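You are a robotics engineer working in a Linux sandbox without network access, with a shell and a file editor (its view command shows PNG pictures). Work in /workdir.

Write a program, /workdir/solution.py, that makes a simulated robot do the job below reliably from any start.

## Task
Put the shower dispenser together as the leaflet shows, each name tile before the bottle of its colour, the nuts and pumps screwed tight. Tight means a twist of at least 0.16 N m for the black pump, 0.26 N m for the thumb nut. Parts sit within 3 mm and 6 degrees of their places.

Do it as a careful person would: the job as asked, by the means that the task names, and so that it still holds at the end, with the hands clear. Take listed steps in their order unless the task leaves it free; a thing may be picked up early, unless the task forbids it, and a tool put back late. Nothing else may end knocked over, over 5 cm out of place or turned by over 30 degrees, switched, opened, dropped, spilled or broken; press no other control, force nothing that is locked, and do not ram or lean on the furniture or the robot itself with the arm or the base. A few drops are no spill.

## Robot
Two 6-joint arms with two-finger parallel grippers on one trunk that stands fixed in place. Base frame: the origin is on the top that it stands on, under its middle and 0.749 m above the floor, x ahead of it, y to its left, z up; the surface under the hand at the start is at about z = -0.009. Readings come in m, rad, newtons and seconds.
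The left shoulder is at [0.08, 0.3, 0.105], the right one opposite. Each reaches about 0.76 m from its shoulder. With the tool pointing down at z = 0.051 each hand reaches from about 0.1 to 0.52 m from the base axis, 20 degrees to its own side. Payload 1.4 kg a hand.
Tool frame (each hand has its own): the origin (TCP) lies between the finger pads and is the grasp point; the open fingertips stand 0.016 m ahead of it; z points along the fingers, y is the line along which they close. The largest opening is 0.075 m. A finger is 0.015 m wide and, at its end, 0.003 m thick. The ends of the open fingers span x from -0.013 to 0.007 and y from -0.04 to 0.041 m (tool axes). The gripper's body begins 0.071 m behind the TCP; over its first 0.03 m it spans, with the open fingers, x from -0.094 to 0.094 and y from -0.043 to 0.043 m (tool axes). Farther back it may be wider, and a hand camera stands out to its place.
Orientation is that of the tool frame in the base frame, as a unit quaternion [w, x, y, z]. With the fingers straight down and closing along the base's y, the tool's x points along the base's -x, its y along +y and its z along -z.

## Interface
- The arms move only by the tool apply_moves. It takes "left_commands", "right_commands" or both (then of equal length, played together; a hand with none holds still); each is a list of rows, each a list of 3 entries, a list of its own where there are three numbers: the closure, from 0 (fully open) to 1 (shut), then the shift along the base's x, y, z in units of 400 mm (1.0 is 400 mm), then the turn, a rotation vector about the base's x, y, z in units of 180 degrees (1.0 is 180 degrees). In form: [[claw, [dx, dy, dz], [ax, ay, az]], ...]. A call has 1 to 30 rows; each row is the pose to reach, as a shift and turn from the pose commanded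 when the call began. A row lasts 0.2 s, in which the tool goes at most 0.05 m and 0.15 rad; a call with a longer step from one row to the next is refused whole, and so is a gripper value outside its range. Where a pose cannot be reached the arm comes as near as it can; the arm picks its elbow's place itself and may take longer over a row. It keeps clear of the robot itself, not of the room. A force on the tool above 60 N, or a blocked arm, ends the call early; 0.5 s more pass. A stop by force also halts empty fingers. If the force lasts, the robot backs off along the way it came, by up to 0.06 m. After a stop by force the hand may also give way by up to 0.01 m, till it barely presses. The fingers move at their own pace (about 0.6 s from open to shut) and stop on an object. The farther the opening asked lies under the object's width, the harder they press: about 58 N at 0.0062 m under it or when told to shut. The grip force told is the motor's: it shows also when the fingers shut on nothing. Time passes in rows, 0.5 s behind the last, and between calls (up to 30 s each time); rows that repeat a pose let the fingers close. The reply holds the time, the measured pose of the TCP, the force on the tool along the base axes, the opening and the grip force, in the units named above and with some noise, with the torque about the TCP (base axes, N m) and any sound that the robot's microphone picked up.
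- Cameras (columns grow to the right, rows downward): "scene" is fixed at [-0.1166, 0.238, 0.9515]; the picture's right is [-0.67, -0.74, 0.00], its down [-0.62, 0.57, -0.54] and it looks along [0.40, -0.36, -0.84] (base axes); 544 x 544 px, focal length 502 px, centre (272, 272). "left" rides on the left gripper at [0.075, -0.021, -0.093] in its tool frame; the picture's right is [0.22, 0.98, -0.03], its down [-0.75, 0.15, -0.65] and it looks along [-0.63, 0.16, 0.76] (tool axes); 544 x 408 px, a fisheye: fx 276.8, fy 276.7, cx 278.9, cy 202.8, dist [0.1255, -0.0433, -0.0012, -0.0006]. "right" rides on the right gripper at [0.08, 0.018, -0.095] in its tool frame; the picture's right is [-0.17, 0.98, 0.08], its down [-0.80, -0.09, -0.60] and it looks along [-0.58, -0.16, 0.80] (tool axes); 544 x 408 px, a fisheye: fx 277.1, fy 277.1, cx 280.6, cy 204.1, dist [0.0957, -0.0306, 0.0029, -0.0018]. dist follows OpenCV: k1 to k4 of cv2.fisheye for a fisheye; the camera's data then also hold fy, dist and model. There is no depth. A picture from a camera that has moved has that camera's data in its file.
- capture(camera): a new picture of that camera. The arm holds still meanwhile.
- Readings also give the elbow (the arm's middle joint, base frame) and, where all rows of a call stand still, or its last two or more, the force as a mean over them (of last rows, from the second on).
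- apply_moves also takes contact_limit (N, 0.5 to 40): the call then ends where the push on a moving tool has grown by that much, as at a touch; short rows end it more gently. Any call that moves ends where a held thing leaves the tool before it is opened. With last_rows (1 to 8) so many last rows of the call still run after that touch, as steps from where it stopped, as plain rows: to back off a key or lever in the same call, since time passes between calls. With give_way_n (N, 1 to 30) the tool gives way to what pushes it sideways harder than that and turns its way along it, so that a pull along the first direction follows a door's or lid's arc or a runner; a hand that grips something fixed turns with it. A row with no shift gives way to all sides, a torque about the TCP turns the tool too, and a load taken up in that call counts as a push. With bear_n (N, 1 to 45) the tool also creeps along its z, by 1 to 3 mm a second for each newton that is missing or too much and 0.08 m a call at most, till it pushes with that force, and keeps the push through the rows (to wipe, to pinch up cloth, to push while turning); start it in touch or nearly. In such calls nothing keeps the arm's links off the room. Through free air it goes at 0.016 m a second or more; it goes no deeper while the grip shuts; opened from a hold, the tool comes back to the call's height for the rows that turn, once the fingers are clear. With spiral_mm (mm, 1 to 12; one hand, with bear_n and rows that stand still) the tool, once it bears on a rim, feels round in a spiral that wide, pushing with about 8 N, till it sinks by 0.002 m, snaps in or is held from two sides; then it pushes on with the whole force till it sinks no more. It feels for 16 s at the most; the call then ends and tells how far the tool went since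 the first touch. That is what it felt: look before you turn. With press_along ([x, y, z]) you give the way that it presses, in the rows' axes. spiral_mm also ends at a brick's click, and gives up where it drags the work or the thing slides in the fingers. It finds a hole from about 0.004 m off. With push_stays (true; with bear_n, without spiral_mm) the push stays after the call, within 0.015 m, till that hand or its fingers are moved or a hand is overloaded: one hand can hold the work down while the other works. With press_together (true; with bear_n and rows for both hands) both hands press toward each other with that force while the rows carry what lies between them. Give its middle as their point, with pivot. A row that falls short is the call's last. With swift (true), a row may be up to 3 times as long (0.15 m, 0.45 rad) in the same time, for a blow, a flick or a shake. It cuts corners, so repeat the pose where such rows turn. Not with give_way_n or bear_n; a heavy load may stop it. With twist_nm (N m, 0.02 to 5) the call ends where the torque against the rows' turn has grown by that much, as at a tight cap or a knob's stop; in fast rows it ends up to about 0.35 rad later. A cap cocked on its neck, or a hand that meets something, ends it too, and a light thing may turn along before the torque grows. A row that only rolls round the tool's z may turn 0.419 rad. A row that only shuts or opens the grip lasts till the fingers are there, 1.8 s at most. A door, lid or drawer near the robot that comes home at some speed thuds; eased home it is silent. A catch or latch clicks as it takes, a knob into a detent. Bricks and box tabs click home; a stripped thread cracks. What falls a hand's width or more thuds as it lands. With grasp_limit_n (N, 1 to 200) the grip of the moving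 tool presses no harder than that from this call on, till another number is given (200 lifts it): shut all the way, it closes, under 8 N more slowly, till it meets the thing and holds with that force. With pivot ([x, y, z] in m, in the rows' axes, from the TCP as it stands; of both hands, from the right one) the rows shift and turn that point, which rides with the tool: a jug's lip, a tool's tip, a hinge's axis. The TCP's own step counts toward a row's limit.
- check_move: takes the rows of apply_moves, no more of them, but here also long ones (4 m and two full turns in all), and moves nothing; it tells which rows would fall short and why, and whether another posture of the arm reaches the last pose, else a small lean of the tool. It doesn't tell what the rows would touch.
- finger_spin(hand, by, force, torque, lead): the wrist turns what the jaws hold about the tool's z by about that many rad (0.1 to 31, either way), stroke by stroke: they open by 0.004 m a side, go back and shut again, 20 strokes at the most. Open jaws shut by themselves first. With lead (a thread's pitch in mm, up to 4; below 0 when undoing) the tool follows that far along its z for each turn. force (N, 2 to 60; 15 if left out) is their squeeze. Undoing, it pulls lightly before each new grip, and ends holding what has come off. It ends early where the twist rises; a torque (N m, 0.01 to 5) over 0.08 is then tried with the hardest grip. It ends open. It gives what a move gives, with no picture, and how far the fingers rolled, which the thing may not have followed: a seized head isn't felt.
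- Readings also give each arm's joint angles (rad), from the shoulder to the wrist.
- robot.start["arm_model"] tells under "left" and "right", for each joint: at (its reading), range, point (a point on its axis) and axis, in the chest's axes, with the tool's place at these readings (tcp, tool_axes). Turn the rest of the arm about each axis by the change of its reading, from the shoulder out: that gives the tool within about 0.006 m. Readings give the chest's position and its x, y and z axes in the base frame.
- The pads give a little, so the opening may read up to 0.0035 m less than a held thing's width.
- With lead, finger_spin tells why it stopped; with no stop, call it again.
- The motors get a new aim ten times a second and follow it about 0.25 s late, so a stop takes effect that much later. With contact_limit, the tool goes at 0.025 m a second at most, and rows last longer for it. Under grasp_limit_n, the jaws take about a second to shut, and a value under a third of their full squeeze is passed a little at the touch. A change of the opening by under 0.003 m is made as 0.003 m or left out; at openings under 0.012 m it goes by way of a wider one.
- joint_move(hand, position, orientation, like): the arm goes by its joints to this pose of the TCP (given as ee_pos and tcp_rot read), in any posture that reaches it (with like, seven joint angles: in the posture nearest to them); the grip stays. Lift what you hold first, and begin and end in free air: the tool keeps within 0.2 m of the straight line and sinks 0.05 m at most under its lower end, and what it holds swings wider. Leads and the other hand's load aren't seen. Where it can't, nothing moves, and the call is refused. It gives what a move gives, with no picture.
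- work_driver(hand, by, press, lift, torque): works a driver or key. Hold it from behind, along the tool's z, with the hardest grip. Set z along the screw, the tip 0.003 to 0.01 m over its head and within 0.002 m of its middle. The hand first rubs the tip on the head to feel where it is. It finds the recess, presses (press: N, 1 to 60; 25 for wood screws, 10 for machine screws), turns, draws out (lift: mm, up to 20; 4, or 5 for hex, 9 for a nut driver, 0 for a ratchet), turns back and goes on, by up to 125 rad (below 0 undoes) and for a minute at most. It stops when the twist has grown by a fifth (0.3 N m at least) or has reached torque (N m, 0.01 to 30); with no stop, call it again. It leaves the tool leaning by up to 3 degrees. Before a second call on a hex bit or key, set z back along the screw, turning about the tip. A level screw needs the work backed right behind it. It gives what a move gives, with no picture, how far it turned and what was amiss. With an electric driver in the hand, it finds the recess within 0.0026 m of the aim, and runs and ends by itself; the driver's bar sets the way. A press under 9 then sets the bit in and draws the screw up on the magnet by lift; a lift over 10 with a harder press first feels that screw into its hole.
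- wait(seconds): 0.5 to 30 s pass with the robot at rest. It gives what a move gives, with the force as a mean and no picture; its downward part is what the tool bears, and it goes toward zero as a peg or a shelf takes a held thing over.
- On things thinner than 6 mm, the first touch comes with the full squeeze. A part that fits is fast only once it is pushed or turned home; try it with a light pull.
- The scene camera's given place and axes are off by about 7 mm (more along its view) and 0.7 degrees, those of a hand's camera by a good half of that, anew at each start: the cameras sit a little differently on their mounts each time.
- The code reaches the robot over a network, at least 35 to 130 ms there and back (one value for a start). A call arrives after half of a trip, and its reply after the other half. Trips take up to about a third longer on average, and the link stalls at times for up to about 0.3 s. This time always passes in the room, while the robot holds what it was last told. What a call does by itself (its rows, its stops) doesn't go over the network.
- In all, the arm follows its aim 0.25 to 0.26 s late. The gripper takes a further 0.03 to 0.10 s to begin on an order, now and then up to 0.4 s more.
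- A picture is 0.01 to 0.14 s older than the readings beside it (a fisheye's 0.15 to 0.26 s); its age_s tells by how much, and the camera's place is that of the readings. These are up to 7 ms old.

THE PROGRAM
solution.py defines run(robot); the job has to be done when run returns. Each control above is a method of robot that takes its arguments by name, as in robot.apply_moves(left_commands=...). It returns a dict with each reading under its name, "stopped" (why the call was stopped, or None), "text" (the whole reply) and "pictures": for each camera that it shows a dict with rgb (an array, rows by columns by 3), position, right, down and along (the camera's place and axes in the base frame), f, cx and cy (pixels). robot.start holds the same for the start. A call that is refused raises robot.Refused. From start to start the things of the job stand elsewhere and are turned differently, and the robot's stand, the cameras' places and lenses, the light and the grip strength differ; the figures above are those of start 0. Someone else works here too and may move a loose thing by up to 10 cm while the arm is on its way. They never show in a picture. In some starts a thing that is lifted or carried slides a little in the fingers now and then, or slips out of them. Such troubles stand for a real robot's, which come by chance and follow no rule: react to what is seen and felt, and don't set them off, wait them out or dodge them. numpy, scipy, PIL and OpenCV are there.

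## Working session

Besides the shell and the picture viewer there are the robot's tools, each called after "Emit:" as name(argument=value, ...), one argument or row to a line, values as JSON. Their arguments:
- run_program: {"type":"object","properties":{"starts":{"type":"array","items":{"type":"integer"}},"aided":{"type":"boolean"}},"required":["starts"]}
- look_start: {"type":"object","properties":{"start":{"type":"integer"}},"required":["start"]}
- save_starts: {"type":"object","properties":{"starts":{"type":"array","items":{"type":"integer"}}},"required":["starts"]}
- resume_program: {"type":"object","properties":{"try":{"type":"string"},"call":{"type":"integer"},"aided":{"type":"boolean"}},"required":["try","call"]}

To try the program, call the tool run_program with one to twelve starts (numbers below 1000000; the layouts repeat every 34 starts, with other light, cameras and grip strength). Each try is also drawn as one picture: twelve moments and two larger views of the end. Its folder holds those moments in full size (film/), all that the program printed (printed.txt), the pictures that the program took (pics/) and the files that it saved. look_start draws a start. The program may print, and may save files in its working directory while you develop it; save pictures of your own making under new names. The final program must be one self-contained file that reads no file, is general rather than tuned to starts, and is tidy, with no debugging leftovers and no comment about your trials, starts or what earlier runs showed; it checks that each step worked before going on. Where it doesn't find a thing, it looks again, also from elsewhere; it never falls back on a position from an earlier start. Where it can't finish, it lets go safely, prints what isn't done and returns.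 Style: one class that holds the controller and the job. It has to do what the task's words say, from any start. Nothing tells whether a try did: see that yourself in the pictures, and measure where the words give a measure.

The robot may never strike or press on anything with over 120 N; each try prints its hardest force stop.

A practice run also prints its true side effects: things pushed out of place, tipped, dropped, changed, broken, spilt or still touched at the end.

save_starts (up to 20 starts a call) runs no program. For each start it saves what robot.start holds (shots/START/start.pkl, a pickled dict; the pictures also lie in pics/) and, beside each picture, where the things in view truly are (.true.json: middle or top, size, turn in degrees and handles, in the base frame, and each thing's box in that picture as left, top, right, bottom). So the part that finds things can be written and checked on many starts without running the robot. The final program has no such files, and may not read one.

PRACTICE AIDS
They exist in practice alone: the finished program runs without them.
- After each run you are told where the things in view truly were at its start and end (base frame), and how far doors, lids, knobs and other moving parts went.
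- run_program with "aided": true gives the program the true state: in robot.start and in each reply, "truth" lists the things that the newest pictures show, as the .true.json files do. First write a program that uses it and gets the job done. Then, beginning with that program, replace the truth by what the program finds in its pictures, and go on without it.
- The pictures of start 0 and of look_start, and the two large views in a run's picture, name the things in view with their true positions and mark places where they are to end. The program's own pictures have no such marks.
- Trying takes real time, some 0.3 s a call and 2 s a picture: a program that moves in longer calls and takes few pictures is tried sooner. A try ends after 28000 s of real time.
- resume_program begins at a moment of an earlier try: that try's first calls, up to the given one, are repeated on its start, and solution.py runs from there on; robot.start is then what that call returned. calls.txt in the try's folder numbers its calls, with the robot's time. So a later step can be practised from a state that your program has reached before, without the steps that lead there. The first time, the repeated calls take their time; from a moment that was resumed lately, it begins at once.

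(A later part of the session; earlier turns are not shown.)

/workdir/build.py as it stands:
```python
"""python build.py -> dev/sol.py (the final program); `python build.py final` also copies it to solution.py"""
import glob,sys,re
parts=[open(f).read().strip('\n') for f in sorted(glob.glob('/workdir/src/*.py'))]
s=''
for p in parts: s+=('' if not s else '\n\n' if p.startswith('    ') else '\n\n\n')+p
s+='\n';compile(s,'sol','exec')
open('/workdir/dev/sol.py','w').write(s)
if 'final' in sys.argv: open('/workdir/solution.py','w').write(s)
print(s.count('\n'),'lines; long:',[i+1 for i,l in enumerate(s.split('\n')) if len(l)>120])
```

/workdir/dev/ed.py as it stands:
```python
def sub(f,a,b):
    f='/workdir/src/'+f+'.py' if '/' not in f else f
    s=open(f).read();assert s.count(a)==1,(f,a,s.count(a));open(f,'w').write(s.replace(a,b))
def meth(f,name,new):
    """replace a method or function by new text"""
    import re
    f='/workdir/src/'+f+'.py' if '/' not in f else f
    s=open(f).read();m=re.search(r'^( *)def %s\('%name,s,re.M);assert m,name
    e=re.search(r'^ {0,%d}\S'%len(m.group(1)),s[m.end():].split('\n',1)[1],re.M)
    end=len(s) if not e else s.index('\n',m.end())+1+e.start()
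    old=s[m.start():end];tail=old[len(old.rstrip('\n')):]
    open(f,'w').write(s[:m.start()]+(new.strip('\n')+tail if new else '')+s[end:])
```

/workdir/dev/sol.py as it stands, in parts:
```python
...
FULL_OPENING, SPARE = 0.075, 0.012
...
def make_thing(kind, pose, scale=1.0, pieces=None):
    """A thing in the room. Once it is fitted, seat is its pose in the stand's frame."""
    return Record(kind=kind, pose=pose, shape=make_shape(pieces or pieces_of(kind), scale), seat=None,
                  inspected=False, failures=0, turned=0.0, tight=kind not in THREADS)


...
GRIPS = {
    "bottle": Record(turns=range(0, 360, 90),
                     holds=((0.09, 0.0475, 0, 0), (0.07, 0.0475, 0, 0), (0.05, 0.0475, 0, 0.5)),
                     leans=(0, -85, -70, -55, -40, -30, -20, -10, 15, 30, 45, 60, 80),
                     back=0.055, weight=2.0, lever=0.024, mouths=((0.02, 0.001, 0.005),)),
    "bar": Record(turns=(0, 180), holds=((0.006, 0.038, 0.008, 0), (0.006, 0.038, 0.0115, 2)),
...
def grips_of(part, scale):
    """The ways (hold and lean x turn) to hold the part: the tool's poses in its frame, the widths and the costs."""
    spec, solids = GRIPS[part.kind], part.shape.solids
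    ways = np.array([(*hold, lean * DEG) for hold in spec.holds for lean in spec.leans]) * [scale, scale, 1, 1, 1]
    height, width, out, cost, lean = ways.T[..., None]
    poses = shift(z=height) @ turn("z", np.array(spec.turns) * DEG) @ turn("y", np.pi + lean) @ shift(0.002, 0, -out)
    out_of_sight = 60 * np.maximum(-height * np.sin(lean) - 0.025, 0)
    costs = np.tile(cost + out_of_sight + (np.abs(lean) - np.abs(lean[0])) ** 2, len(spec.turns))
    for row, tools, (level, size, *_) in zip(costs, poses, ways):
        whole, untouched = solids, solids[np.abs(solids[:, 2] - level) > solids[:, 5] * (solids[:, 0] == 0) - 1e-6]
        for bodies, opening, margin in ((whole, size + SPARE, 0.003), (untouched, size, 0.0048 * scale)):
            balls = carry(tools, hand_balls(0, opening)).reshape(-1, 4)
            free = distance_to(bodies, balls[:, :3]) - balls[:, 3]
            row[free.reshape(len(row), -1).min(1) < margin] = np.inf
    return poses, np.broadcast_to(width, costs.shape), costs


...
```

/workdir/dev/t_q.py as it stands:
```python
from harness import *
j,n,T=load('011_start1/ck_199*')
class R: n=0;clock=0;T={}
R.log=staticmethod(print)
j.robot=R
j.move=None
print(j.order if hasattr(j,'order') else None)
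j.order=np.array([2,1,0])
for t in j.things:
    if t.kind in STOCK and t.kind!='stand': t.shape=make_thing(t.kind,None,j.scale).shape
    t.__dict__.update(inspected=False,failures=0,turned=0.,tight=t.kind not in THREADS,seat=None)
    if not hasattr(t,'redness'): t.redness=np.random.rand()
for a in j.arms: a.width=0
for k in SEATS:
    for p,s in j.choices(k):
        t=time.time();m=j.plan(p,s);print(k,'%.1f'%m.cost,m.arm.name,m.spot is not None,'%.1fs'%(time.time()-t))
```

```bash
cd /workdir/dev && python - <<'E'
from ed import *
sub('45_grips','''        whole, untouched = solids, solids[np.abs(solids[:, 2] - level) > solids[:, 5] * (solids[:, 0] == 0) - 1e-6]
        for bodies, opening, margin in ((whole, size + SPARE, 0.003), (untouched, size, 0.0048 * scale)):
''','''        untouched = solids[(solids[:, 0] != 0) | (np.abs(solids[:, 2] - level) > solids[:, 5] + 1e-6)]
        for bodies, opening, margin in ((solids, size + SPARE, 0.003), (untouched, size, 0.0048 * scale)):
''')
E
cd .. && python build.py && cd dev && python t_q.py && python - <<'E'
from core import *
for k in GRIPS:
  for s in (.92,1.08):
    p,w,c=grips_of(make_thing(k,None,s),s);print(k,s,np.isfinite(c).sum(1))
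E
```

```text
1717 lines; long: []
[2 1 0]
bottle 1.4 right False 0.1s
bottle 1.5 left False 0.1s
bottle 1.4 left False 0.1s
bar 4.0 left False 0.1s
nut 4.5 right True 4.1s
nut 1.4 right False 0.2s
nut 6.7 right True 2.9s
nut 6.5 right True 3.0s
pump 5.6 right True 0.9s
pump 14.0 right True 1.0s
pump 8.4 right True 0.7s
tile 2.4 left False 0.1s
tile 3.4 left False 0.1s
tile 2.3 left False 0.1s
bottle 0.92 [4 4 4 4 4 4 4 4 4 4 4 4 4 4 4 4 4 4 4 4 4 4 4 4 4 4 0 4 4 4 4 0 0 0 0 4 4 4 4]
bottle 1.08 [4 4 4 4 4 4 4 4 4 4 4 4 4 0 4 4 4 4 4 0 0 4 4 4 4 4 0 4 4 4 0 0 0 0 0 4 4 4 4]
bar 0.92 [2 2 2 2 2 2 2 2 2 2 2 2 2 2 2 2 2 2]
bar 1.08 [2 2 2 2 2 2 2 2 2 2 2 2 2 2 2 2 2 2]
nut 0.92 [24 24 24 24 24 24 24 24 24 24 24 24 24 24 24 24 24 24 24 24]
nut 1.08 [24 24 24 24 24 24 24 24 24 24 24 24 24 24 24 24 24 24 24 24]
pump 0.92 [12 30 30 20 16 14 10  8 18 20 24 30 30 30 30 30 12 30 30 20 18 14 10  8 18 20 22 30 30 30 30 30  2  0  2  4  4  4  2  4  2  2  2  4  0  0  0  0  0 30 30 30  0  0  0  0
  0 30 30 30 30 30 30 30  0 30 30 30 30 30  0  0 30 30 30 30 30 30 30 30]
pump 1.08 [14 30 30 22 20 16 10  8 18 20 26 30 30 30 30 30 12 30 30 22 18 16 10  8 18 20 22 30 30 30 30 30  4  0  4  4  4  4  2  2  2  2  4  4  0  0  0  0  0 30 30 30  0  0  0  0
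  0 30 30 30 30 30 30 30  0 30 30 30 30 30  0  0  0  0 27 30 30 30 30 30]
tile 0.92 [2 2 2 2 2 2 2 2 2 2 2 2 2 2 2 2 2 2 2 2 2 2 2 2 2 2 2 2 2 2 2 2 2 2 2 2 2 2 2 2 2 2]
tile 1.08 [2 2 2 2 2 2 2 2 2 2 2 2 2 2 2 2 2 2 2 2 2 2 2 2 2 2 2 2 2 2 2 2 2 2 2 2 2 2 2 2 2 2]
```

Emit:
run_program(
  starts=[0,1,2,3,4,5,6,8,9,10,11,12],
  aided=true,
)

```text
start 0: the program ran to its end; ended at 4445 s after 2669 calls; force stops 0; side effects: none; picture: runs/029_start0/film.png
truly, at the start (base frame, m): orange bottle middle [0.406, 0.202, 0.062], turned 49.0 degrees; orange name tile middle [0.264, 0.168, 0.015], turned -93.0 degrees; cream bottle middle [0.109, -0.017, 0.062], turned -9.0 degrees; cream name tile middle [0.26, 0.088, 0.015], turned -93.0 degrees; teal bottle middle [0.442, -0.17, 0.062], turned -24.0 degrees; teal name tile middle [0.257, 0.007, 0.015], turned 87.0 degrees; locking bar middle [0.185, -0.17, 0.007], turned 92.0 degrees; black pump middle [0.107, -0.559, 0.012], turned -120.0 degrees; black pump middle [0.198, -0.595, 0.004], turned -37.0 degrees; black pump middle [0.455, -0.367, 0.01], turned 59.0 degrees; thumb nut middle [0.085, -0.492, -0.001], turned 129.0 degrees; thumb nut middle [0.176, -0.577, -0.001], turned -165.0 degrees; dispenser stand middle [0.326, -0.236, 0.061], turned -88.0 degrees; tile holder middle [0.26, 0.088, -0.001], turned -93.0 degrees; pump holder middle [0.382, -0.567, 0.104], turned -57.0 degrees; bar rest middle [0.185, -0.17, -0.003], turned -95.0 degrees
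truly, at the end (base frame, m): orange bottle middle [0.292, -0.144, 0.07], turned 172.0 degrees; orange name tile middle [0.264, 0.168, 0.015], turned -93.0 degrees; cream bottle middle [0.281, -0.225, 0.07], turned -97.0 degrees; cream name tile middle [0.26, 0.088, 0.015], turned -93.0 degrees; teal bottle middle [0.271, -0.305, 0.07], turned -98.0 degrees; teal name tile middle [0.257, 0.007, 0.015], turned 87.0 degrees; locking bar middle [0.28, -0.224, 0.117], turned -98.0 degrees; black pump middle [0.289, -0.227, 0.105], turned 71.0 degrees; black pump middle [0.459, -0.197, 0.012], turned 176.0 degrees; black pump middle [0.456, -0.368, 0.012], turned 51.0 degrees; thumb nut middle [0.3, -0.086, 0.135], turned 55.0 degrees; thumb nut middle [0.262, -0.364, 0.135], turned -24.0 degrees; bar rest middle [0.184, -0.17, -0.003], turned -95.0 degrees; dispenser stand middle [0.264, -0.222, 0.061], turned -98.0 degrees; tile holder middle [0.26, 0.088, -0.001], turned -93.0 degrees; pump holder middle [0.382, -0.567, 0.104], turned -57.0 degrees
Mishap: something keeps the fingers from the bottle
Mishap: a bottle is nowhere to be seen
Mishap: the bottle does not go in
Mishap: the bottle does not go in
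Mishap: the nut does not go in
Mishap: the nut is out of reach
Mishap: something keeps the fingers from the nut
Mishap: something keeps the fingers from the nut
Mishap: the nut is out of reach
Mishap: the pump does not go in
Mishap: something keeps the fingers from the pump
Mishap: the pump does not go in
Mishap: something keeps the fingers from the pump
Mishap: the pump does not go in
Mishap: something keeps the fingers from the pump
Mishap: the stand is not where it was
Mishap: a pose is out of reach
Mishap: a pose is out of reach
Stopped: giving up on the pumps
Stopped: a pose is out of reach
Not done: 2 x pump, 3 x tile

start 1: the program ran to its end; ended at 2014 s after 1164 calls; force stops 2, the hardest at 67 N; side effects: none; picture: runs/029_start1/film.png
truly, at the start (base frame, m): orange bottle middle [0.548, 0.301, 0.058], turned 127.0 degrees; orange name tile middle [0.304, 0.329, 0.014], turned 58.0 degrees; cream bottle middle [0.407, -0.017, 0.058], turned 25.0 degrees; cream name tile middle [0.264, 0.264, 0.014], turned 58.0 degrees; teal bottle middle [0.153, 0.199, 0.058], turned 147.0 degrees; teal name tile middle [0.345, 0.393, 0.014], turned 58.0 degrees; locking bar middle [0.145, -0.005, 0.008], turned 84.0 degrees; black pump middle [0.293, -0.344, 0.013], turned -178.0 degrees; black pump middle [0.34, -0.464, 0.013], turned -91.0 degrees; black pump middle [0.187, -0.368, 0.018], turned -75.0 degrees; thumb nut middle [0.152, -0.327, -0.002], turned 18.0 degrees; thumb nut middle [0.539, -0.293, -0.002], turned -42.0 degrees; pump holder middle [0.295, -0.285, 0.041], turned -57.0 degrees; tile holder middle [0.304, 0.329, -0.001], turned -122.0 degrees; dispenser stand middle [0.281, 0.005, 0.057], turned -96.0 degrees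; leaflet middle [0.616, -0.016, 0.116], turned -91.0 degrees
truly, at the end (base frame, m): orange bottle middle [0.25, -0.116, 0.066], turned -17.0 degrees; orange name tile middle [0.304, 0.329, 0.014], turned 58.0 degrees; cream bottle middle [0.227, -0.188, 0.066], turned -18.0 degrees; cream name tile middle [0.264, 0.264, 0.014], turned 58.0 degrees; teal bottle middle [0.205, -0.261, 0.066], turned 164.0 degrees; teal name tile middle [0.345, 0.393, 0.014], turned 58.0 degrees; locking bar middle [0.228, -0.19, 0.109], turned 73.0 degrees; black pump middle [0.381, 0.006, 0.005], turned 9.0 degrees; black pump middle [0.364, -0.544, 0.008], turned 138.0 degrees; black pump middle [0.148, -0.457, 0.003], turned 86.0 degrees; thumb nut middle [0.266, -0.063, 0.126], turned 86.0 degrees; thumb nut middle [0.188, -0.314, 0.126], turned 58.0 degrees; pump holder middle [0.264, -0.423, 0.041], turned -18.0 degrees; tile holder middle [0.304, 0.329, -0.001], turned -122.0 degrees; dispenser stand middle [0.212, -0.184, 0.057], turned -107.0 degrees; bar rest middle [0.148, -0.004, -0.002], turned -91.0 degrees
Mishap: something keeps the fingers from the pump
Mishap: the stand is not where it was
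Mishap: something keeps the fingers from the pump
Mishap: the pump does not go in
Mishap: the pump is out of reach
Mishap: the pump is not where it was
Mishap: the pump is out of reach
Mishap: stopped in row 5 (right hand): the force on the tool passed its limit at 67 N (the readings are from after the stop); the commanded pose is now the measured one
Mishap: stopped in row 8 (right hand): the force on the tool passed its limit at 65 N (the readings are from after the stop); the commanded pose is now the measured one
Stopped: giving up on the pumps
Not done: 3 x pump, 3 x tile

start 2: the program ran to its end; ended at 2404 s after 1484 calls; force stops 0; side effects: none; picture: runs/029_start2/film.png
truly, at the start (base frame, m): orange bottle middle [0.422, 0.054, 0.062], turned 112.0 degrees; orange name tile middle [0.33, 0.273, 0.02], turned 72.0 degrees; cream bottle middle [0.069, 0.132, 0.062], turned 24.0 degrees; cream name tile middle [0.308, 0.204, 0.02], turned 72.0 degrees; teal bottle middle [0.416, 0.23, 0.062], turned 24.0 degrees; teal name tile middle [0.285, 0.136, 0.02], turned 72.0 degrees; locking bar middle [0.168, -0.168, 0.016], turned 85.0 degrees; black pump middle [0.305, -0.363, 0.012], turned -22.0 degrees; black pump middle [0.111, -0.522, 0.011], turned -118.0 degrees; black pump middle [0.394, -0.494, 0.01], turned -14.0 degrees; thumb nut middle [0.409, -0.219, 0.005], turned -69.0 degrees; thumb nut middle [0.346, -0.303, 0.005], turned -158.0 degrees; tile holder middle [0.308, 0.204, 0.006], turned -108.0 degrees; dispenser stand middle [0.306, -0.095, 0.061], turned -88.0 degrees; bar rest middle [0.166, -0.168, 0.006], turned -93.0 degrees; leaflet middle [0.586, -0.066, 0.14], turned -97.0 degrees
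truly, at the end (base frame, m): orange bottle middle [0.318, -0.022, 0.069], turned 93.0 degrees; orange name tile middle [0.33, 0.273, 0.02], turned 72.0 degrees; cream bottle middle [0.321, -0.094, 0.069], turned 2.0 degrees; cream name tile middle [0.308, 0.204, 0.02], turned 72.0 degrees; teal bottle middle [0.323, -0.166, 0.069], turned -88.0 degrees; teal name tile middle [0.285, 0.136, 0.02], turned 72.0 degrees; locking bar middle [0.225, -0.235, 0.001], turned 90.0 degrees; black pump middle [0.311, -0.365, 0.01], turned -22.0 degrees; black pump middle [0.394, -0.494, 0.01], turned -14.0 degrees; thumb nut middle [0.409, -0.219, 0.005], turned -69.0 degrees; thumb nut middle [0.346, -0.303, 0.005], turned -158.0 degrees; pump holder middle [0.188, -0.5, 0.099], turned 112.0 degrees; tile holder middle [0.308, 0.204, 0.006], turned -108.0 degrees; bar rest middle [0.162, -0.217, 0.006], turned -92.0 degrees; dispenser stand middle [0.306, -0.095, 0.061], turned -88.0 degrees
Mishap: the bottle does not go in
Mishap: something keeps the fingers from the bar
Mishap: something keeps the fingers from the bar
Mishap: something keeps the fingers from the bar
Mishap: something keeps the fingers from the bar
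Mishap: something keeps the fingers from the bar
Mishap: something keeps the fingers from the bar
Mishap: something keeps the fingers from the bar
Mishap: the bar is not where it was
Mishap: something keeps the fingers from the bar
Mishap: the bar is out of reach
Mishap: the bar is out of reach
Mishap: the bar is out of reach
Stopped: giving up on the bars
Not done: 1 x bar, 2 x nut, 3 x pump, 3 x tile

start 3: the program ran to its end; ended at 1434 s after 752 calls; force stops 0; side effects: dsp pump is still touched; picture: runs/029_start3/film.png
truly, at the start (base frame, m): orange bottle middle [0.253, 0.372, 0.063], turned 36.0 degrees; orange name tile middle [0.221, 0.277, 0.018], turned 84.0 degrees; cream bottle middle [0.438, 0.291, 0.063], turned -68.0 degrees; cream name tile middle [0.205, 0.12, 0.018], turned 84.0 degrees; teal bottle middle [0.45, -0.113, 0.063], turned 122.0 degrees; teal name tile middle [0.213, 0.198, 0.018], turned 84.0 degrees; locking bar middle [0.205, -0.089, 0.011], turned -87.0 degrees; black pump middle [0.319, -0.301, 0.023], turned -15.0 degrees; black pump middle [0.49, -0.322, 0.007], turned -18.0 degrees; black pump middle [0.174, -0.482, 0.022], turned 94.0 degrees; thumb nut middle [0.162, -0.357, 0.002], turned 13.0 degrees; thumb nut middle [0.142, -0.111, 0.002], turned -10.0 degrees; pump holder middle [0.363, -0.396, 0.046], turned -87.0 degrees; tile holder middle [0.213, 0.198, 0.002], turned -96.0 degrees; dispenser stand middle [0.322, -0.088, 0.062], turned -86.0 degrees; leaflet middle [0.626, -0.129, 0.123], turned -90.0 degrees
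truly, at the end (base frame, m): orange bottle middle [0.329, -0.003, 0.072], turned -88.0 degrees; orange name tile middle [0.221, 0.277, 0.018], turned 84.0 degrees; cream bottle middle [0.334, -0.083, 0.071], turned -177.0 degrees; cream name tile middle [0.205, 0.12, 0.018], turned 84.0 degrees; teal bottle middle [0.337, -0.161, 0.071], turned -176.0 degrees; teal name tile middle [0.213, 0.198, 0.018], turned 84.0 degrees; locking bar middle [0.332, -0.082, 0.117], turned -87.0 degrees; black pump middle [0.319, -0.301, 0.023], turned -15.0 degrees; black pump middle [0.337, -0.09, 0.105], turned 27.0 degrees; black pump middle [0.323, 0.008, 0.119], turned -161.0 degrees; thumb nut middle [0.34, -0.219, 0.132], turned -135.0 degrees; thumb nut middle [0.327, 0.053, 0.132], turned 164.0 degrees; dispenser stand middle [0.317, -0.084, 0.062], turned -87.0 degrees; bar rest middle [0.209, -0.091, 0.001], turned -89.0 degrees; tile holder middle [0.213, 0.198, 0.002], turned -96.0 degrees; leaflet middle [0.626, -0.129, 0.123], turned -90.0 degrees
Mishap: a pose is out of reach
Mishap: there is no clear way for the right arm
Mishap: there is no clear way for the right arm
Mishap: there is no clear way for the right arm
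Mishap: there is no clear way for the right arm
Mishap: there is no clear way for the right arm
Mishap: there is no clear way for the right arm
Mishap: there is no clear way for the right arm
Mishap: there is no clear way for the right arm
Mishap: there is no clear way for the right arm
Mishap: there is no clear way for the right arm
Mishap: there is no clear way for the right arm
Stopped: giving up on the pumps
Stopped: there is no clear way for the right arm
Stopped: there is no clear way for the right arm
Not done: 2 x pump, 3 x tile

start 4: the program ran to its end; ended at 626 s after 391 calls; force stops 0; side effects: none; picture: runs/029_start4/film.png
truly, at the start (base frame, m): orange bottle middle [0.485, 0.574, 0.059], turned 154.0 degrees; orange name tile middle [0.33, 0.611, 0.016], turned 77.0 degrees; cream bottle middle [0.13, 0.378, 0.059], turned -178.0 degrees; cream name tile middle [0.295, 0.465, 0.016], turned 77.0 degrees; teal bottle middle [0.144, 0.548, 0.059], turned -144.0 degrees; teal name tile middle [0.312, 0.538, 0.016], turned 77.0 degrees; locking bar middle [0.246, 0.223, 0.009], turned 85.0 degrees; black pump middle [0.215, 0.039, 0.005], turned 48.0 degrees; black pump middle [0.488, 0.278, 0.02], turned 43.0 degrees; black pump middle [0.254, -0.115, 0.005], turned -69.0 degrees; thumb nut middle [0.125, 0.049, 0.0], turned -155.0 degrees; thumb nut middle [0.517, 0.185, 0.0], turned -7.0 degrees; dispenser stand middle [0.344, 0.208, 0.058], turned -95.0 degrees; pump holder middle [0.402, -0.128, 0.043], turned -113.0 degrees; bar rest middle [0.246, 0.223, 0.0], turned -94.0 degrees; tile holder middle [0.312, 0.538, 0.001], turned -103.0 degrees
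truly, at the end (base frame, m): orange bottle middle [0.367, 0.282, 0.067], turned -5.0 degrees; orange name tile middle [0.33, 0.611, 0.016], turned 77.0 degrees; cream bottle middle [0.131, 0.38, 0.059], turned -178.0 degrees; cream name tile middle [0.295, 0.465, 0.016], turned 77.0 degrees; teal bottle middle [0.353, 0.132, 0.067], turned 85.0 degrees; teal name tile middle [0.312, 0.538, 0.016], turned 77.0 degrees; locking bar middle [0.246, 0.223, 0.009], turned 85.0 degrees; black pump middle [0.215, 0.039, 0.005], turned 48.0 degrees; black pump middle [0.488, 0.278, 0.02], turned 43.0 degrees; black pump middle [0.254, -0.115, 0.005], turned -69.0 degrees; thumb nut middle [0.125, 0.049, 0.0], turned -155.0 degrees; thumb nut middle [0.517, 0.185, 0.0], turned -7.0 degrees; bar rest middle [0.246, 0.223, 0.0], turned -94.0 degrees; dispenser stand middle [0.344, 0.208, 0.058], turned -95.0 degrees; tile holder middle [0.312, 0.538, 0.001], turned -103.0 degrees; pump holder middle [0.402, -0.128, 0.043], turned -113.0 degrees
Mishap: something keeps the fingers from the bottle
Mishap: something keeps the fingers from the bottle
Mishap: the bottle is not where it was
Mishap: a pose is out of reach
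Mishap: a pose is out of reach
Mishap: a pose is out of reach
Stopped: giving up on the bottles
Stopped: a pose is out of reach
Not done: 1 x bottle, 1 x bar, 2 x nut, 3 x pump, 3 x tile

start 5: the program ran to its end; ended at 607 s after 287 calls; force stops 0; side effects: none; picture: runs/029_start5/film.png
truly, at the start (base frame, m): orange bottle middle [0.486, 0.44, 0.058], turned 30.0 degrees; orange name tile middle [0.477, 0.317, 0.014], turned 35.0 degrees; cream bottle middle [0.321, 0.398, 0.058], turned -33.0 degrees; cream name tile middle [0.415, 0.273, 0.014], turned 35.0 degrees; teal bottle middle [0.607, 0.294, 0.058], turned 47.0 degrees; teal name tile middle [0.539, 0.361, 0.014], turned 35.0 degrees; locking bar middle [0.205, 0.169, 0.009], turned 43.0 degrees; black pump middle [0.137, -0.111, 0.008], turned 26.0 degrees; black pump middle [-0.05, -0.129, 0.013], turned 74.0 degrees; black pump middle [0.003, 0.17, 0.011], turned 37.0 degrees; thumb nut middle [0.35, 0.001, -0.002], turned 35.0 degrees; thumb nut middle [-0.043, 0.089, -0.002], turned -85.0 degrees; tile holder middle [0.477, 0.317, -0.001], turned -145.0 degrees; bar rest middle [0.205, 0.17, -0.002], turned -136.0 degrees; dispenser stand middle [0.268, 0.056, 0.057], turned -134.0 degrees; pump holder middle [0.035, -0.144, 0.042], turned -145.0 degrees
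truly, at the end (base frame, m): orange bottle middle [0.332, 0.099, 0.066], turned 47.0 degrees; cream bottle middle [0.28, 0.045, 0.066], turned -134.0 degrees; teal bottle middle [0.228, -0.01, 0.066], turned 47.0 degrees; teal name tile middle [0.539, 0.361, 0.014], turned 35.0 degrees; locking bar middle [0.279, 0.045, 0.11], turned 46.0 degrees; black pump middle [0.137, -0.111, 0.008], turned 26.0 degrees; black pump middle [-0.05, -0.129, 0.013], turned 74.0 degrees; black pump middle [0.003, 0.17, 0.011], turned 37.0 degrees; thumb nut middle [0.35, 0.001, -0.002], turned 35.0 degrees; thumb nut middle [-0.043, 0.089, -0.002], turned -85.0 degrees; pump holder middle [0.035, -0.144, 0.042], turned -145.0 degrees; bar rest middle [0.205, 0.17, -0.002], turned -136.0 degrees; dispenser stand middle [0.268, 0.056, 0.057], turned -134.0 degrees; leaflet middle [0.525, -0.041, 0.119], turned -144.0 degrees
Mishap: there is no clear way for the right arm
Mishap: there is no clear way for the left arm
Mishap: there is no clear way for the left arm
Stopped: giving up on the nuts
Stopped: there is no clear way for the left arm
Not done: 2 x nut, 3 x pump, 3 x tile

start 6: the program ran to its end; ended at 2722 s after 1600 calls; force stops 0; side effects: none; picture: runs/029_start6/film.png
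truly, at the start (base frame, m): orange bottle middle [0.454, 0.2, 0.062], turned 114.0 degrees; orange name tile middle [0.248, 0.332, 0.019], turned 117.0 degrees; cream bottle middle [0.346, 0.359, 0.062], turned 146.0 degrees; cream name tile middle [0.214, 0.399, 0.019], turned 117.0 degrees; teal bottle middle [0.419, 0.502, 0.062], turned 131.0 degrees; teal name tile middle [0.18, 0.466, 0.019], turned 117.0 degrees; locking bar middle [0.219, 0.026, 0.014], turned 98.0 degrees; black pump middle [0.247, -0.379, 0.023], turned -7.0 degrees; black pump middle [0.414, 0.121, 0.016], turned 74.0 degrees; black pump middle [0.342, -0.312, 0.008], turned 63.0 degrees; thumb nut middle [0.448, -0.002, 0.003], turned 49.0 degrees; thumb nut middle [0.131, -0.053, 0.003], turned -155.0 degrees; pump holder middle [0.388, -0.234, 0.102], turned 121.0 degrees; tile holder middle [0.214, 0.399, 0.004], turned -63.0 degrees; dispenser stand middle [0.318, 0.081, 0.061], turned -83.0 degrees; leaflet middle [0.637, 0.133, 0.139], turned -81.0 degrees
truly, at the end (base frame, m): orange bottle middle [0.327, 0.158, 0.07], turned 97.0 degrees; orange name tile middle [0.248, 0.332, 0.019], turned 117.0 degrees; cream bottle middle [0.333, 0.083, 0.07], turned -175.0 degrees; cream name tile middle [0.214, 0.399, 0.019], turned 117.0 degrees; teal bottle middle [0.34, 0.008, 0.07], turned 5.0 degrees; teal name tile middle [0.18, 0.466, 0.019], turned 117.0 degrees; locking bar middle [0.333, 0.082, 0.114], turned 95.0 degrees; black pump middle [0.33, 0.164, 0.102], turned 153.0 degrees; black pump middle [0.418, 0.129, 0.016], turned 64.0 degrees; black pump middle [0.34, 0.085, 0.102], turned 106.0 degrees; thumb nut middle [0.346, -0.047, 0.129], turned -148.0 degrees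; thumb nut middle [0.322, 0.213, 0.129], turned -28.0 degrees; pump holder middle [0.388, -0.234, 0.102], turned 121.0 degrees; tile holder middle [0.214, 0.399, 0.004], turned -63.0 degrees; dispenser stand middle [0.318, 0.081, 0.061], turned -85.0 degrees; bar rest middle [0.22, 0.031, 0.003], turned -83.0 degrees
Mishap: the bottle does not go in
Mishap: the pump is out of reach
Mishap: the pump is out of reach
Mishap: the pump does not go in
Mishap: something keeps the fingers from the pump
Mishap: something keeps the fingers from the pump
Mishap: something keeps the fingers from the pump
Mishap: something keeps the fingers from the pump
Mishap: something keeps the fingers from the pump
Mishap: stopped in row 5 (left hand): the held thing left the tool; the commanded pose is now the measured one
Mishap: something keeps the fingers from the pump
Mishap: the pump is out of reach
Mishap: the pump is out of reach
Stopped: giving up on the pumps
Not done: 1 x pump, 3 x tile

start 8: the program ran to its end; ended at 2573 s after 1432 calls; force stops 0; side effects: none; picture: runs/029_start8/film.png
truly, at the start (base frame, m): orange bottle middle [0.351, -0.011, 0.064], turned -105.0 degrees; orange name tile middle [0.287, 0.041, 0.02], turned 92.0 degrees; cream bottle middle [0.438, 0.011, 0.064], turned 178.0 degrees; cream name tile middle [0.284, 0.117, 0.02], turned 92.0 degrees; teal bottle middle [0.425, 0.171, 0.064], turned 25.0 degrees; teal name tile middle [0.281, 0.193, 0.02], turned 92.0 degrees; locking bar middle [0.242, -0.243, 0.013], turned -88.0 degrees; black pump middle [0.232, -0.607, 0.011], turned 49.0 degrees; black pump middle [0.174, -0.483, 0.024], turned -62.0 degrees; black pump middle [0.178, -0.658, 0.013], turned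 -96.0 degrees; thumb nut middle [0.308, -0.606, 0.004], turned 128.0 degrees; thumb nut middle [0.437, -0.178, 0.004], turned 56.0 degrees; dispenser stand middle [0.348, -0.216, 0.063], turned -87.0 degrees; bar rest middle [0.243, -0.239, 0.003], turned -80.0 degrees; tile holder middle [0.284, 0.117, 0.005], turned -88.0 degrees; pump holder middle [0.431, -0.552, 0.103], turned 97.0 degrees
truly, at the end (base frame, m): orange bottle middle [0.365, -0.138, 0.072], turned -90.0 degrees; orange name tile middle [0.287, 0.041, 0.02], turned 92.0 degrees; cream bottle middle [0.367, -0.215, 0.072], turned -179.0 degrees; cream name tile middle [0.284, 0.117, 0.02], turned 92.0 degrees; teal bottle middle [0.368, -0.291, 0.072], turned 0.0 degrees; locking bar middle [0.368, -0.214, 0.115], turned -89.0 degrees; black pump middle [0.366, -0.131, 0.104], turned 172.0 degrees; black pump middle [0.363, -0.285, 0.104], turned -142.0 degrees; black pump middle [0.372, -0.209, 0.104], turned 140.0 degrees; thumb nut middle [0.369, -0.346, 0.133], turned -167.0 degrees; thumb nut middle [0.364, -0.083, 0.133], turned 51.0 degrees; bar rest middle [0.243, -0.239, 0.003], turned -80.0 degrees; dispenser stand middle [0.35, -0.215, 0.063], turned -89.0 degrees; tile holder middle [0.284, 0.117, 0.005], turned -88.0 degrees; pump holder middle [0.431, -0.552, 0.103], turned 97.0 degrees
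Mishap: the pump does not go in
Mishap: the pump is out of reach
Mishap: the pump is out of reach
Mishap: the pump is out of reach
Mishap: the pump is out of reach
Mishap: the pump is out of reach
Mishap: stopped in row 2 (right hand): the held thing left the tool; the commanded pose is now the measured one
Mishap: something keeps the fingers from the pump
Mishap: something keeps the fingers from the pump
Mishap: something keeps the fingers from the pump
Mishap: something keeps the fingers from the pump
Mishap: something keeps the fingers from the pump
Stopped: giving up on the pumps
Not done: 1 x pump, 3 x tile

start 9: the program ran to its end; ended at 3257 s after 2076 calls; force stops 0; side effects: none; picture: runs/029_start9/film.png
truly, at the start (base frame, m): orange bottle middle [0.496, -0.127, 0.055], turned -88.0 degrees; orange name tile middle [0.268, 0.162, 0.013], turned 101.0 degrees; cream bottle middle [0.434, 0.145, 0.055], turned 139.0 degrees; cream name tile middle [0.254, 0.234, 0.013], turned 101.0 degrees; teal bottle middle [0.1, -0.034, 0.055], turned -58.0 degrees; teal name tile middle [0.241, 0.306, 0.013], turned 101.0 degrees; locking bar middle [0.249, -0.1, 0.007], turned 94.0 degrees; black pump middle [0.307, -0.429, 0.003], turned 151.0 degrees; black pump middle [0.372, -0.555, 0.017], turned -7.0 degrees; black pump middle [0.273, -0.377, 0.004], turned 176.0 degrees; thumb nut middle [0.131, -0.239, -0.002], turned 148.0 degrees; thumb nut middle [0.189, -0.402, -0.002], turned -12.0 degrees; tile holder middle [0.254, 0.234, -0.002], turned -79.0 degrees; dispenser stand middle [0.365, -0.137, 0.054], turned -101.0 degrees; pump holder middle [0.464, -0.471, 0.039], turned -108.0 degrees; bar rest middle [0.246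, -0.097, -0.003], turned -86.0 degrees
truly, at the end (base frame, m): orange bottle middle [0.381, -0.052, 0.063], turned -9.0 degrees; orange name tile middle [0.268, 0.162, 0.013], turned 101.0 degrees; cream bottle middle [0.37, -0.124, 0.063], turned 172.0 degrees; teal bottle middle [0.358, -0.197, 0.063], turned 81.0 degrees; teal name tile middle [0.241, 0.306, 0.013], turned 101.0 degrees; locking bar middle [0.368, -0.125, 0.105], turned 81.0 degrees; black pump middle [0.373, -0.118, 0.094], turned 154.0 degrees; black pump middle [0.472, 0.339, 0.003], turned -16.0 degrees; black pump middle [0.385, -0.058, 0.099], turned 42.0 degrees; thumb nut middle [0.388, 0.001, 0.121], turned -168.0 degrees; thumb nut middle [0.351, -0.25, 0.121], turned -150.0 degrees; tile holder middle [0.254, 0.234, -0.002], turned -79.0 degrees; bar rest middle [0.246, -0.097, -0.003], turned -86.0 degrees; dispenser stand middle [0.354, -0.122, 0.054], turned -98.0 degrees; pump holder middle [0.464, -0.471, 0.039], turned -108.0 degrees
Mishap: the bottle does not go in
Mishap: something keeps the fingers from the nut
Mishap: something keeps the fingers from the nut
Mishap: the nut is not where it was
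Mishap: the nut is not in the fingers as it should be
Mishap: something keeps the fingers from the pump
Mishap: the pump does not go in
Mishap: the pump does not go in
Mishap: something keeps the fingers from the pump
Mishap: something keeps the fingers from the pump
Mishap: something keeps the fingers from the pump
Mishap: something keeps the fingers from the pump
Mishap: something keeps the fingers from the pump
Mishap: something keeps the fingers from the pump
Mishap: something keeps the fingers from the pump
Mishap: something keeps the fingers from the pump
Mishap: something keeps the fingers from the pump
Stopped: giving up on the pumps
Not done: 2 x pump, 3 x tile

start 10: the program ran to its end; ended at 134 s after 70 calls; force stops 0; side effects: none; picture: runs/029_start10/film.png
truly, at the start (base frame, m): orange bottle middle [0.298, 0.483, 0.071], turned 74.0 degrees; orange name tile middle [0.157, 0.575, 0.024], turned -80.0 degrees; cream bottle middle [0.277, 0.734, 0.071], turned -150.0 degrees; cream name tile middle [0.172, 0.495, 0.024], turned -80.0 degrees; teal bottle middle [0.341, 0.568, 0.071], turned 27.0 degrees; teal name tile middle [0.142, 0.655, 0.024], turned 100.0 degrees; locking bar middle [0.194, 0.243, 0.016], turned 95.0 degrees; black pump middle [0.279, -0.18, 0.021], turned -84.0 degrees; black pump middle [0.14, 0.034, 0.021], turned 136.0 degrees; black pump middle [0.327, -0.037, 0.023], turned -92.0 degrees; thumb nut middle [0.177, 0.01, 0.007], turned 153.0 degrees; thumb nut middle [0.129, 0.193, 0.007], turned -173.0 degrees; dispenser stand middle [0.321, 0.238, 0.069], turned -83.0 degrees; leaflet middle [0.605, 0.292, 0.137], turned -86.0 degrees; pump holder middle [0.315, -0.08, 0.053], turned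 -68.0 degrees; bar rest middle [0.194, 0.243, 0.006], turned -85.0 degrees
truly, at the end (base frame, m): orange bottle middle [0.298, 0.483, 0.071], turned 74.0 degrees; orange name tile middle [0.157, 0.575, 0.024], turned -80.0 degrees; cream bottle middle [0.277, 0.734, 0.071], turned -150.0 degrees; cream name tile middle [0.172, 0.495, 0.024], turned -80.0 degrees; teal bottle middle [0.341, 0.568, 0.071], turned 27.0 degrees; teal name tile middle [0.142, 0.655, 0.024], turned 100.0 degrees; locking bar middle [0.194, 0.243, 0.016], turned 95.0 degrees; black pump middle [0.279, -0.18, 0.021], turned -84.0 degrees; black pump middle [0.14, 0.034, 0.021], turned 136.0 degrees; black pump middle [0.327, -0.037, 0.023], turned -92.0 degrees; thumb nut middle [0.177, 0.01, 0.007], turned 153.0 degrees; thumb nut middle [0.129, 0.193, 0.007], turned -173.0 degrees; bar rest middle [0.194, 0.243, 0.006], turned -85.0 degrees; dispenser stand middle [0.321, 0.238, 0.069], turned -83.0 degrees; pump holder middle [0.315, -0.08, 0.053], turned -68.0 degrees; tile holder middle [0.157, 0.575, 0.008], turned -80.0 degrees
Stopped: a pose is out of reach
Not done: 3 x bottle, 1 x bar, 2 x nut, 3 x pump, 3 x tile

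start 11: the program ran to its end; ended at 1907 s after 1015 calls; force stops 0; side effects: none; picture: runs/029_start11/film.png
truly, at the start (base frame, m): orange bottle middle [0.407, 0.018, 0.061], turned 149.0 degrees; orange name tile middle [0.302, 0.045, 0.018], turned 140.0 degrees; cream bottle middle [0.455, -0.291, 0.061], turned -169.0 degrees; cream name tile middle [0.188, 0.142, 0.018], turned 140.0 degrees; teal bottle middle [0.366, 0.108, 0.061], turned -61.0 degrees; teal name tile middle [0.245, 0.094, 0.018], turned 140.0 degrees; locking bar middle [0.181, -0.156, 0.014], turned 97.0 degrees; black pump middle [0.181, -0.451, 0.009], turned -29.0 degrees; black pump middle [0.147, -0.627, 0.019], turned 95.0 degrees; black pump middle [0.263, -0.509, 0.019], turned 130.0 degrees; thumb nut middle [0.176, -0.61, 0.003], turned -170.0 degrees; thumb nut middle [0.469, -0.436, 0.003], turned 17.0 degrees; dispenser stand middle [0.345, -0.213, 0.06], turned -84.0 degrees; leaflet middle [0.61, -0.176, 0.137], turned -85.0 degrees; pump holder middle [0.33, -0.502, 0.045], turned -95.0 degrees; tile holder middle [0.245, 0.094, 0.004], turned -40.0 degrees
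truly, at the end (base frame, m): orange bottle middle [0.352, -0.137, 0.069], turned 96.0 degrees; orange name tile middle [0.302, 0.045, 0.018], turned 140.0 degrees; cream bottle middle [0.36, -0.211, 0.069], turned -174.0 degrees; teal bottle middle [0.368, -0.284, 0.07], turned -174.0 degrees; locking bar middle [0.36, -0.211, 0.112], turned -84.0 degrees; black pump middle [0.181, -0.451, 0.009], turned -29.0 degrees; black pump middle [0.147, -0.627, 0.019], turned 95.0 degrees; black pump middle [0.263, -0.509, 0.019], turned 130.0 degrees; thumb nut middle [0.362, -0.351, 0.128], turned 135.0 degrees; thumb nut middle [0.368, -0.306, 0.122], turned 112.0 degrees; dispenser stand middle [0.345, -0.213, 0.06], turned -84.0 degrees; bar rest middle [0.185, -0.152, 0.003], turned -83.0 degrees; pump holder middle [0.33, -0.502, 0.045], turned -95.0 degrees; tile holder middle [0.245, 0.094, 0.004], turned -40.0 degrees; leaflet middle [0.61, -0.176, 0.137], turned -85.0 degrees
Mishap: the nut does not sit in its place
Mishap: the nut does not sit in its place
Mishap: a nut is nowhere to be seen
Mishap: a nut is nowhere to be seen
Mishap: a nut is nowhere to be seen
Stopped: giving up on the nuts
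Not done: 2 x nut, 3 x pump, 3 x tile

start 12: the program ran to its end; ended at 1406 s after 673 calls; force stops 0; side effects: none; picture: runs/029_start12/film.png
truly, at the start (base frame, m): orange bottle middle [0.353, 0.245, 0.065], turned -26.0 degrees; cream bottle middle [0.344, 0.338, 0.065], turned 106.0 degrees; cream name tile middle [0.168, 0.416, 0.023], turned -86.0 degrees; teal bottle middle [0.446, 0.376, 0.065], turned -82.0 degrees; teal name tile middle [0.17, 0.342, 0.023], turned 92.0 degrees; locking bar middle [0.138, 0.051, 0.018], turned 89.0 degrees; black pump middle [0.159, -0.436, 0.012], turned -11.0 degrees; black pump middle [0.349, -0.285, 0.012], turned 143.0 degrees; black pump middle [0.226, -0.412, 0.019], turned -108.0 degrees; thumb nut middle [0.402, 0.021, 0.007], turned 40.0 degrees; thumb nut middle [0.029, -0.169, 0.007], turned 171.0 degrees; pump holder middle [0.258, -0.339, 0.049], turned -113.0 degrees; tile holder middle [0.17, 0.342, 0.008], turned -88.0 degrees; leaflet middle [0.569, -0.078, 0.134], turned -77.0 degrees; dispenser stand middle [0.3, -0.04, 0.064], turned -87.0 degrees; bar rest middle [0.133, 0.051, 0.007], turned -87.0 degrees
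truly, at the end (base frame, m): orange bottle middle [0.353, 0.245, 0.065], turned -26.0 degrees; cream bottle middle [0.335, 0.331, 0.065], turned 109.0 degrees; cream name tile middle [0.168, 0.416, 0.023], turned -86.0 degrees; teal bottle middle [0.446, 0.376, 0.065], turned -82.0 degrees; teal name tile middle [0.17, 0.342, 0.023], turned 92.0 degrees; locking bar middle [0.138, 0.051, 0.018], turned 89.0 degrees; black pump middle [0.159, -0.436, 0.012], turned -11.0 degrees; black pump middle [0.349, -0.285, 0.012], turned 143.0 degrees; black pump middle [0.226, -0.412, 0.019], turned -108.0 degrees; thumb nut middle [0.402, 0.021, 0.007], turned 40.0 degrees; thumb nut middle [0.029, -0.169, 0.007], turned 171.0 degrees; pump holder middle [0.258, -0.339, 0.049], turned -113.0 degrees; tile holder middle [0.17, 0.342, 0.008], turned -88.0 degrees; dispenser stand middle [0.3, -0.04, 0.064], turned -87.0 degrees; bar rest middle [0.133, 0.051, 0.007], turned -87.0 degrees; leaflet middle [0.569, -0.078, 0.134], turned -77.0 degrees
Mishap: a bottle is nowhere to be seen
Mishap: a bottle is nowhere to be seen
Mishap: a bottle is nowhere to be seen
Stopped: giving up on the bottles
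Not done: 3 x bottle, 1 x bar, 2 x nut, 3 x pump, 3 x tile
```

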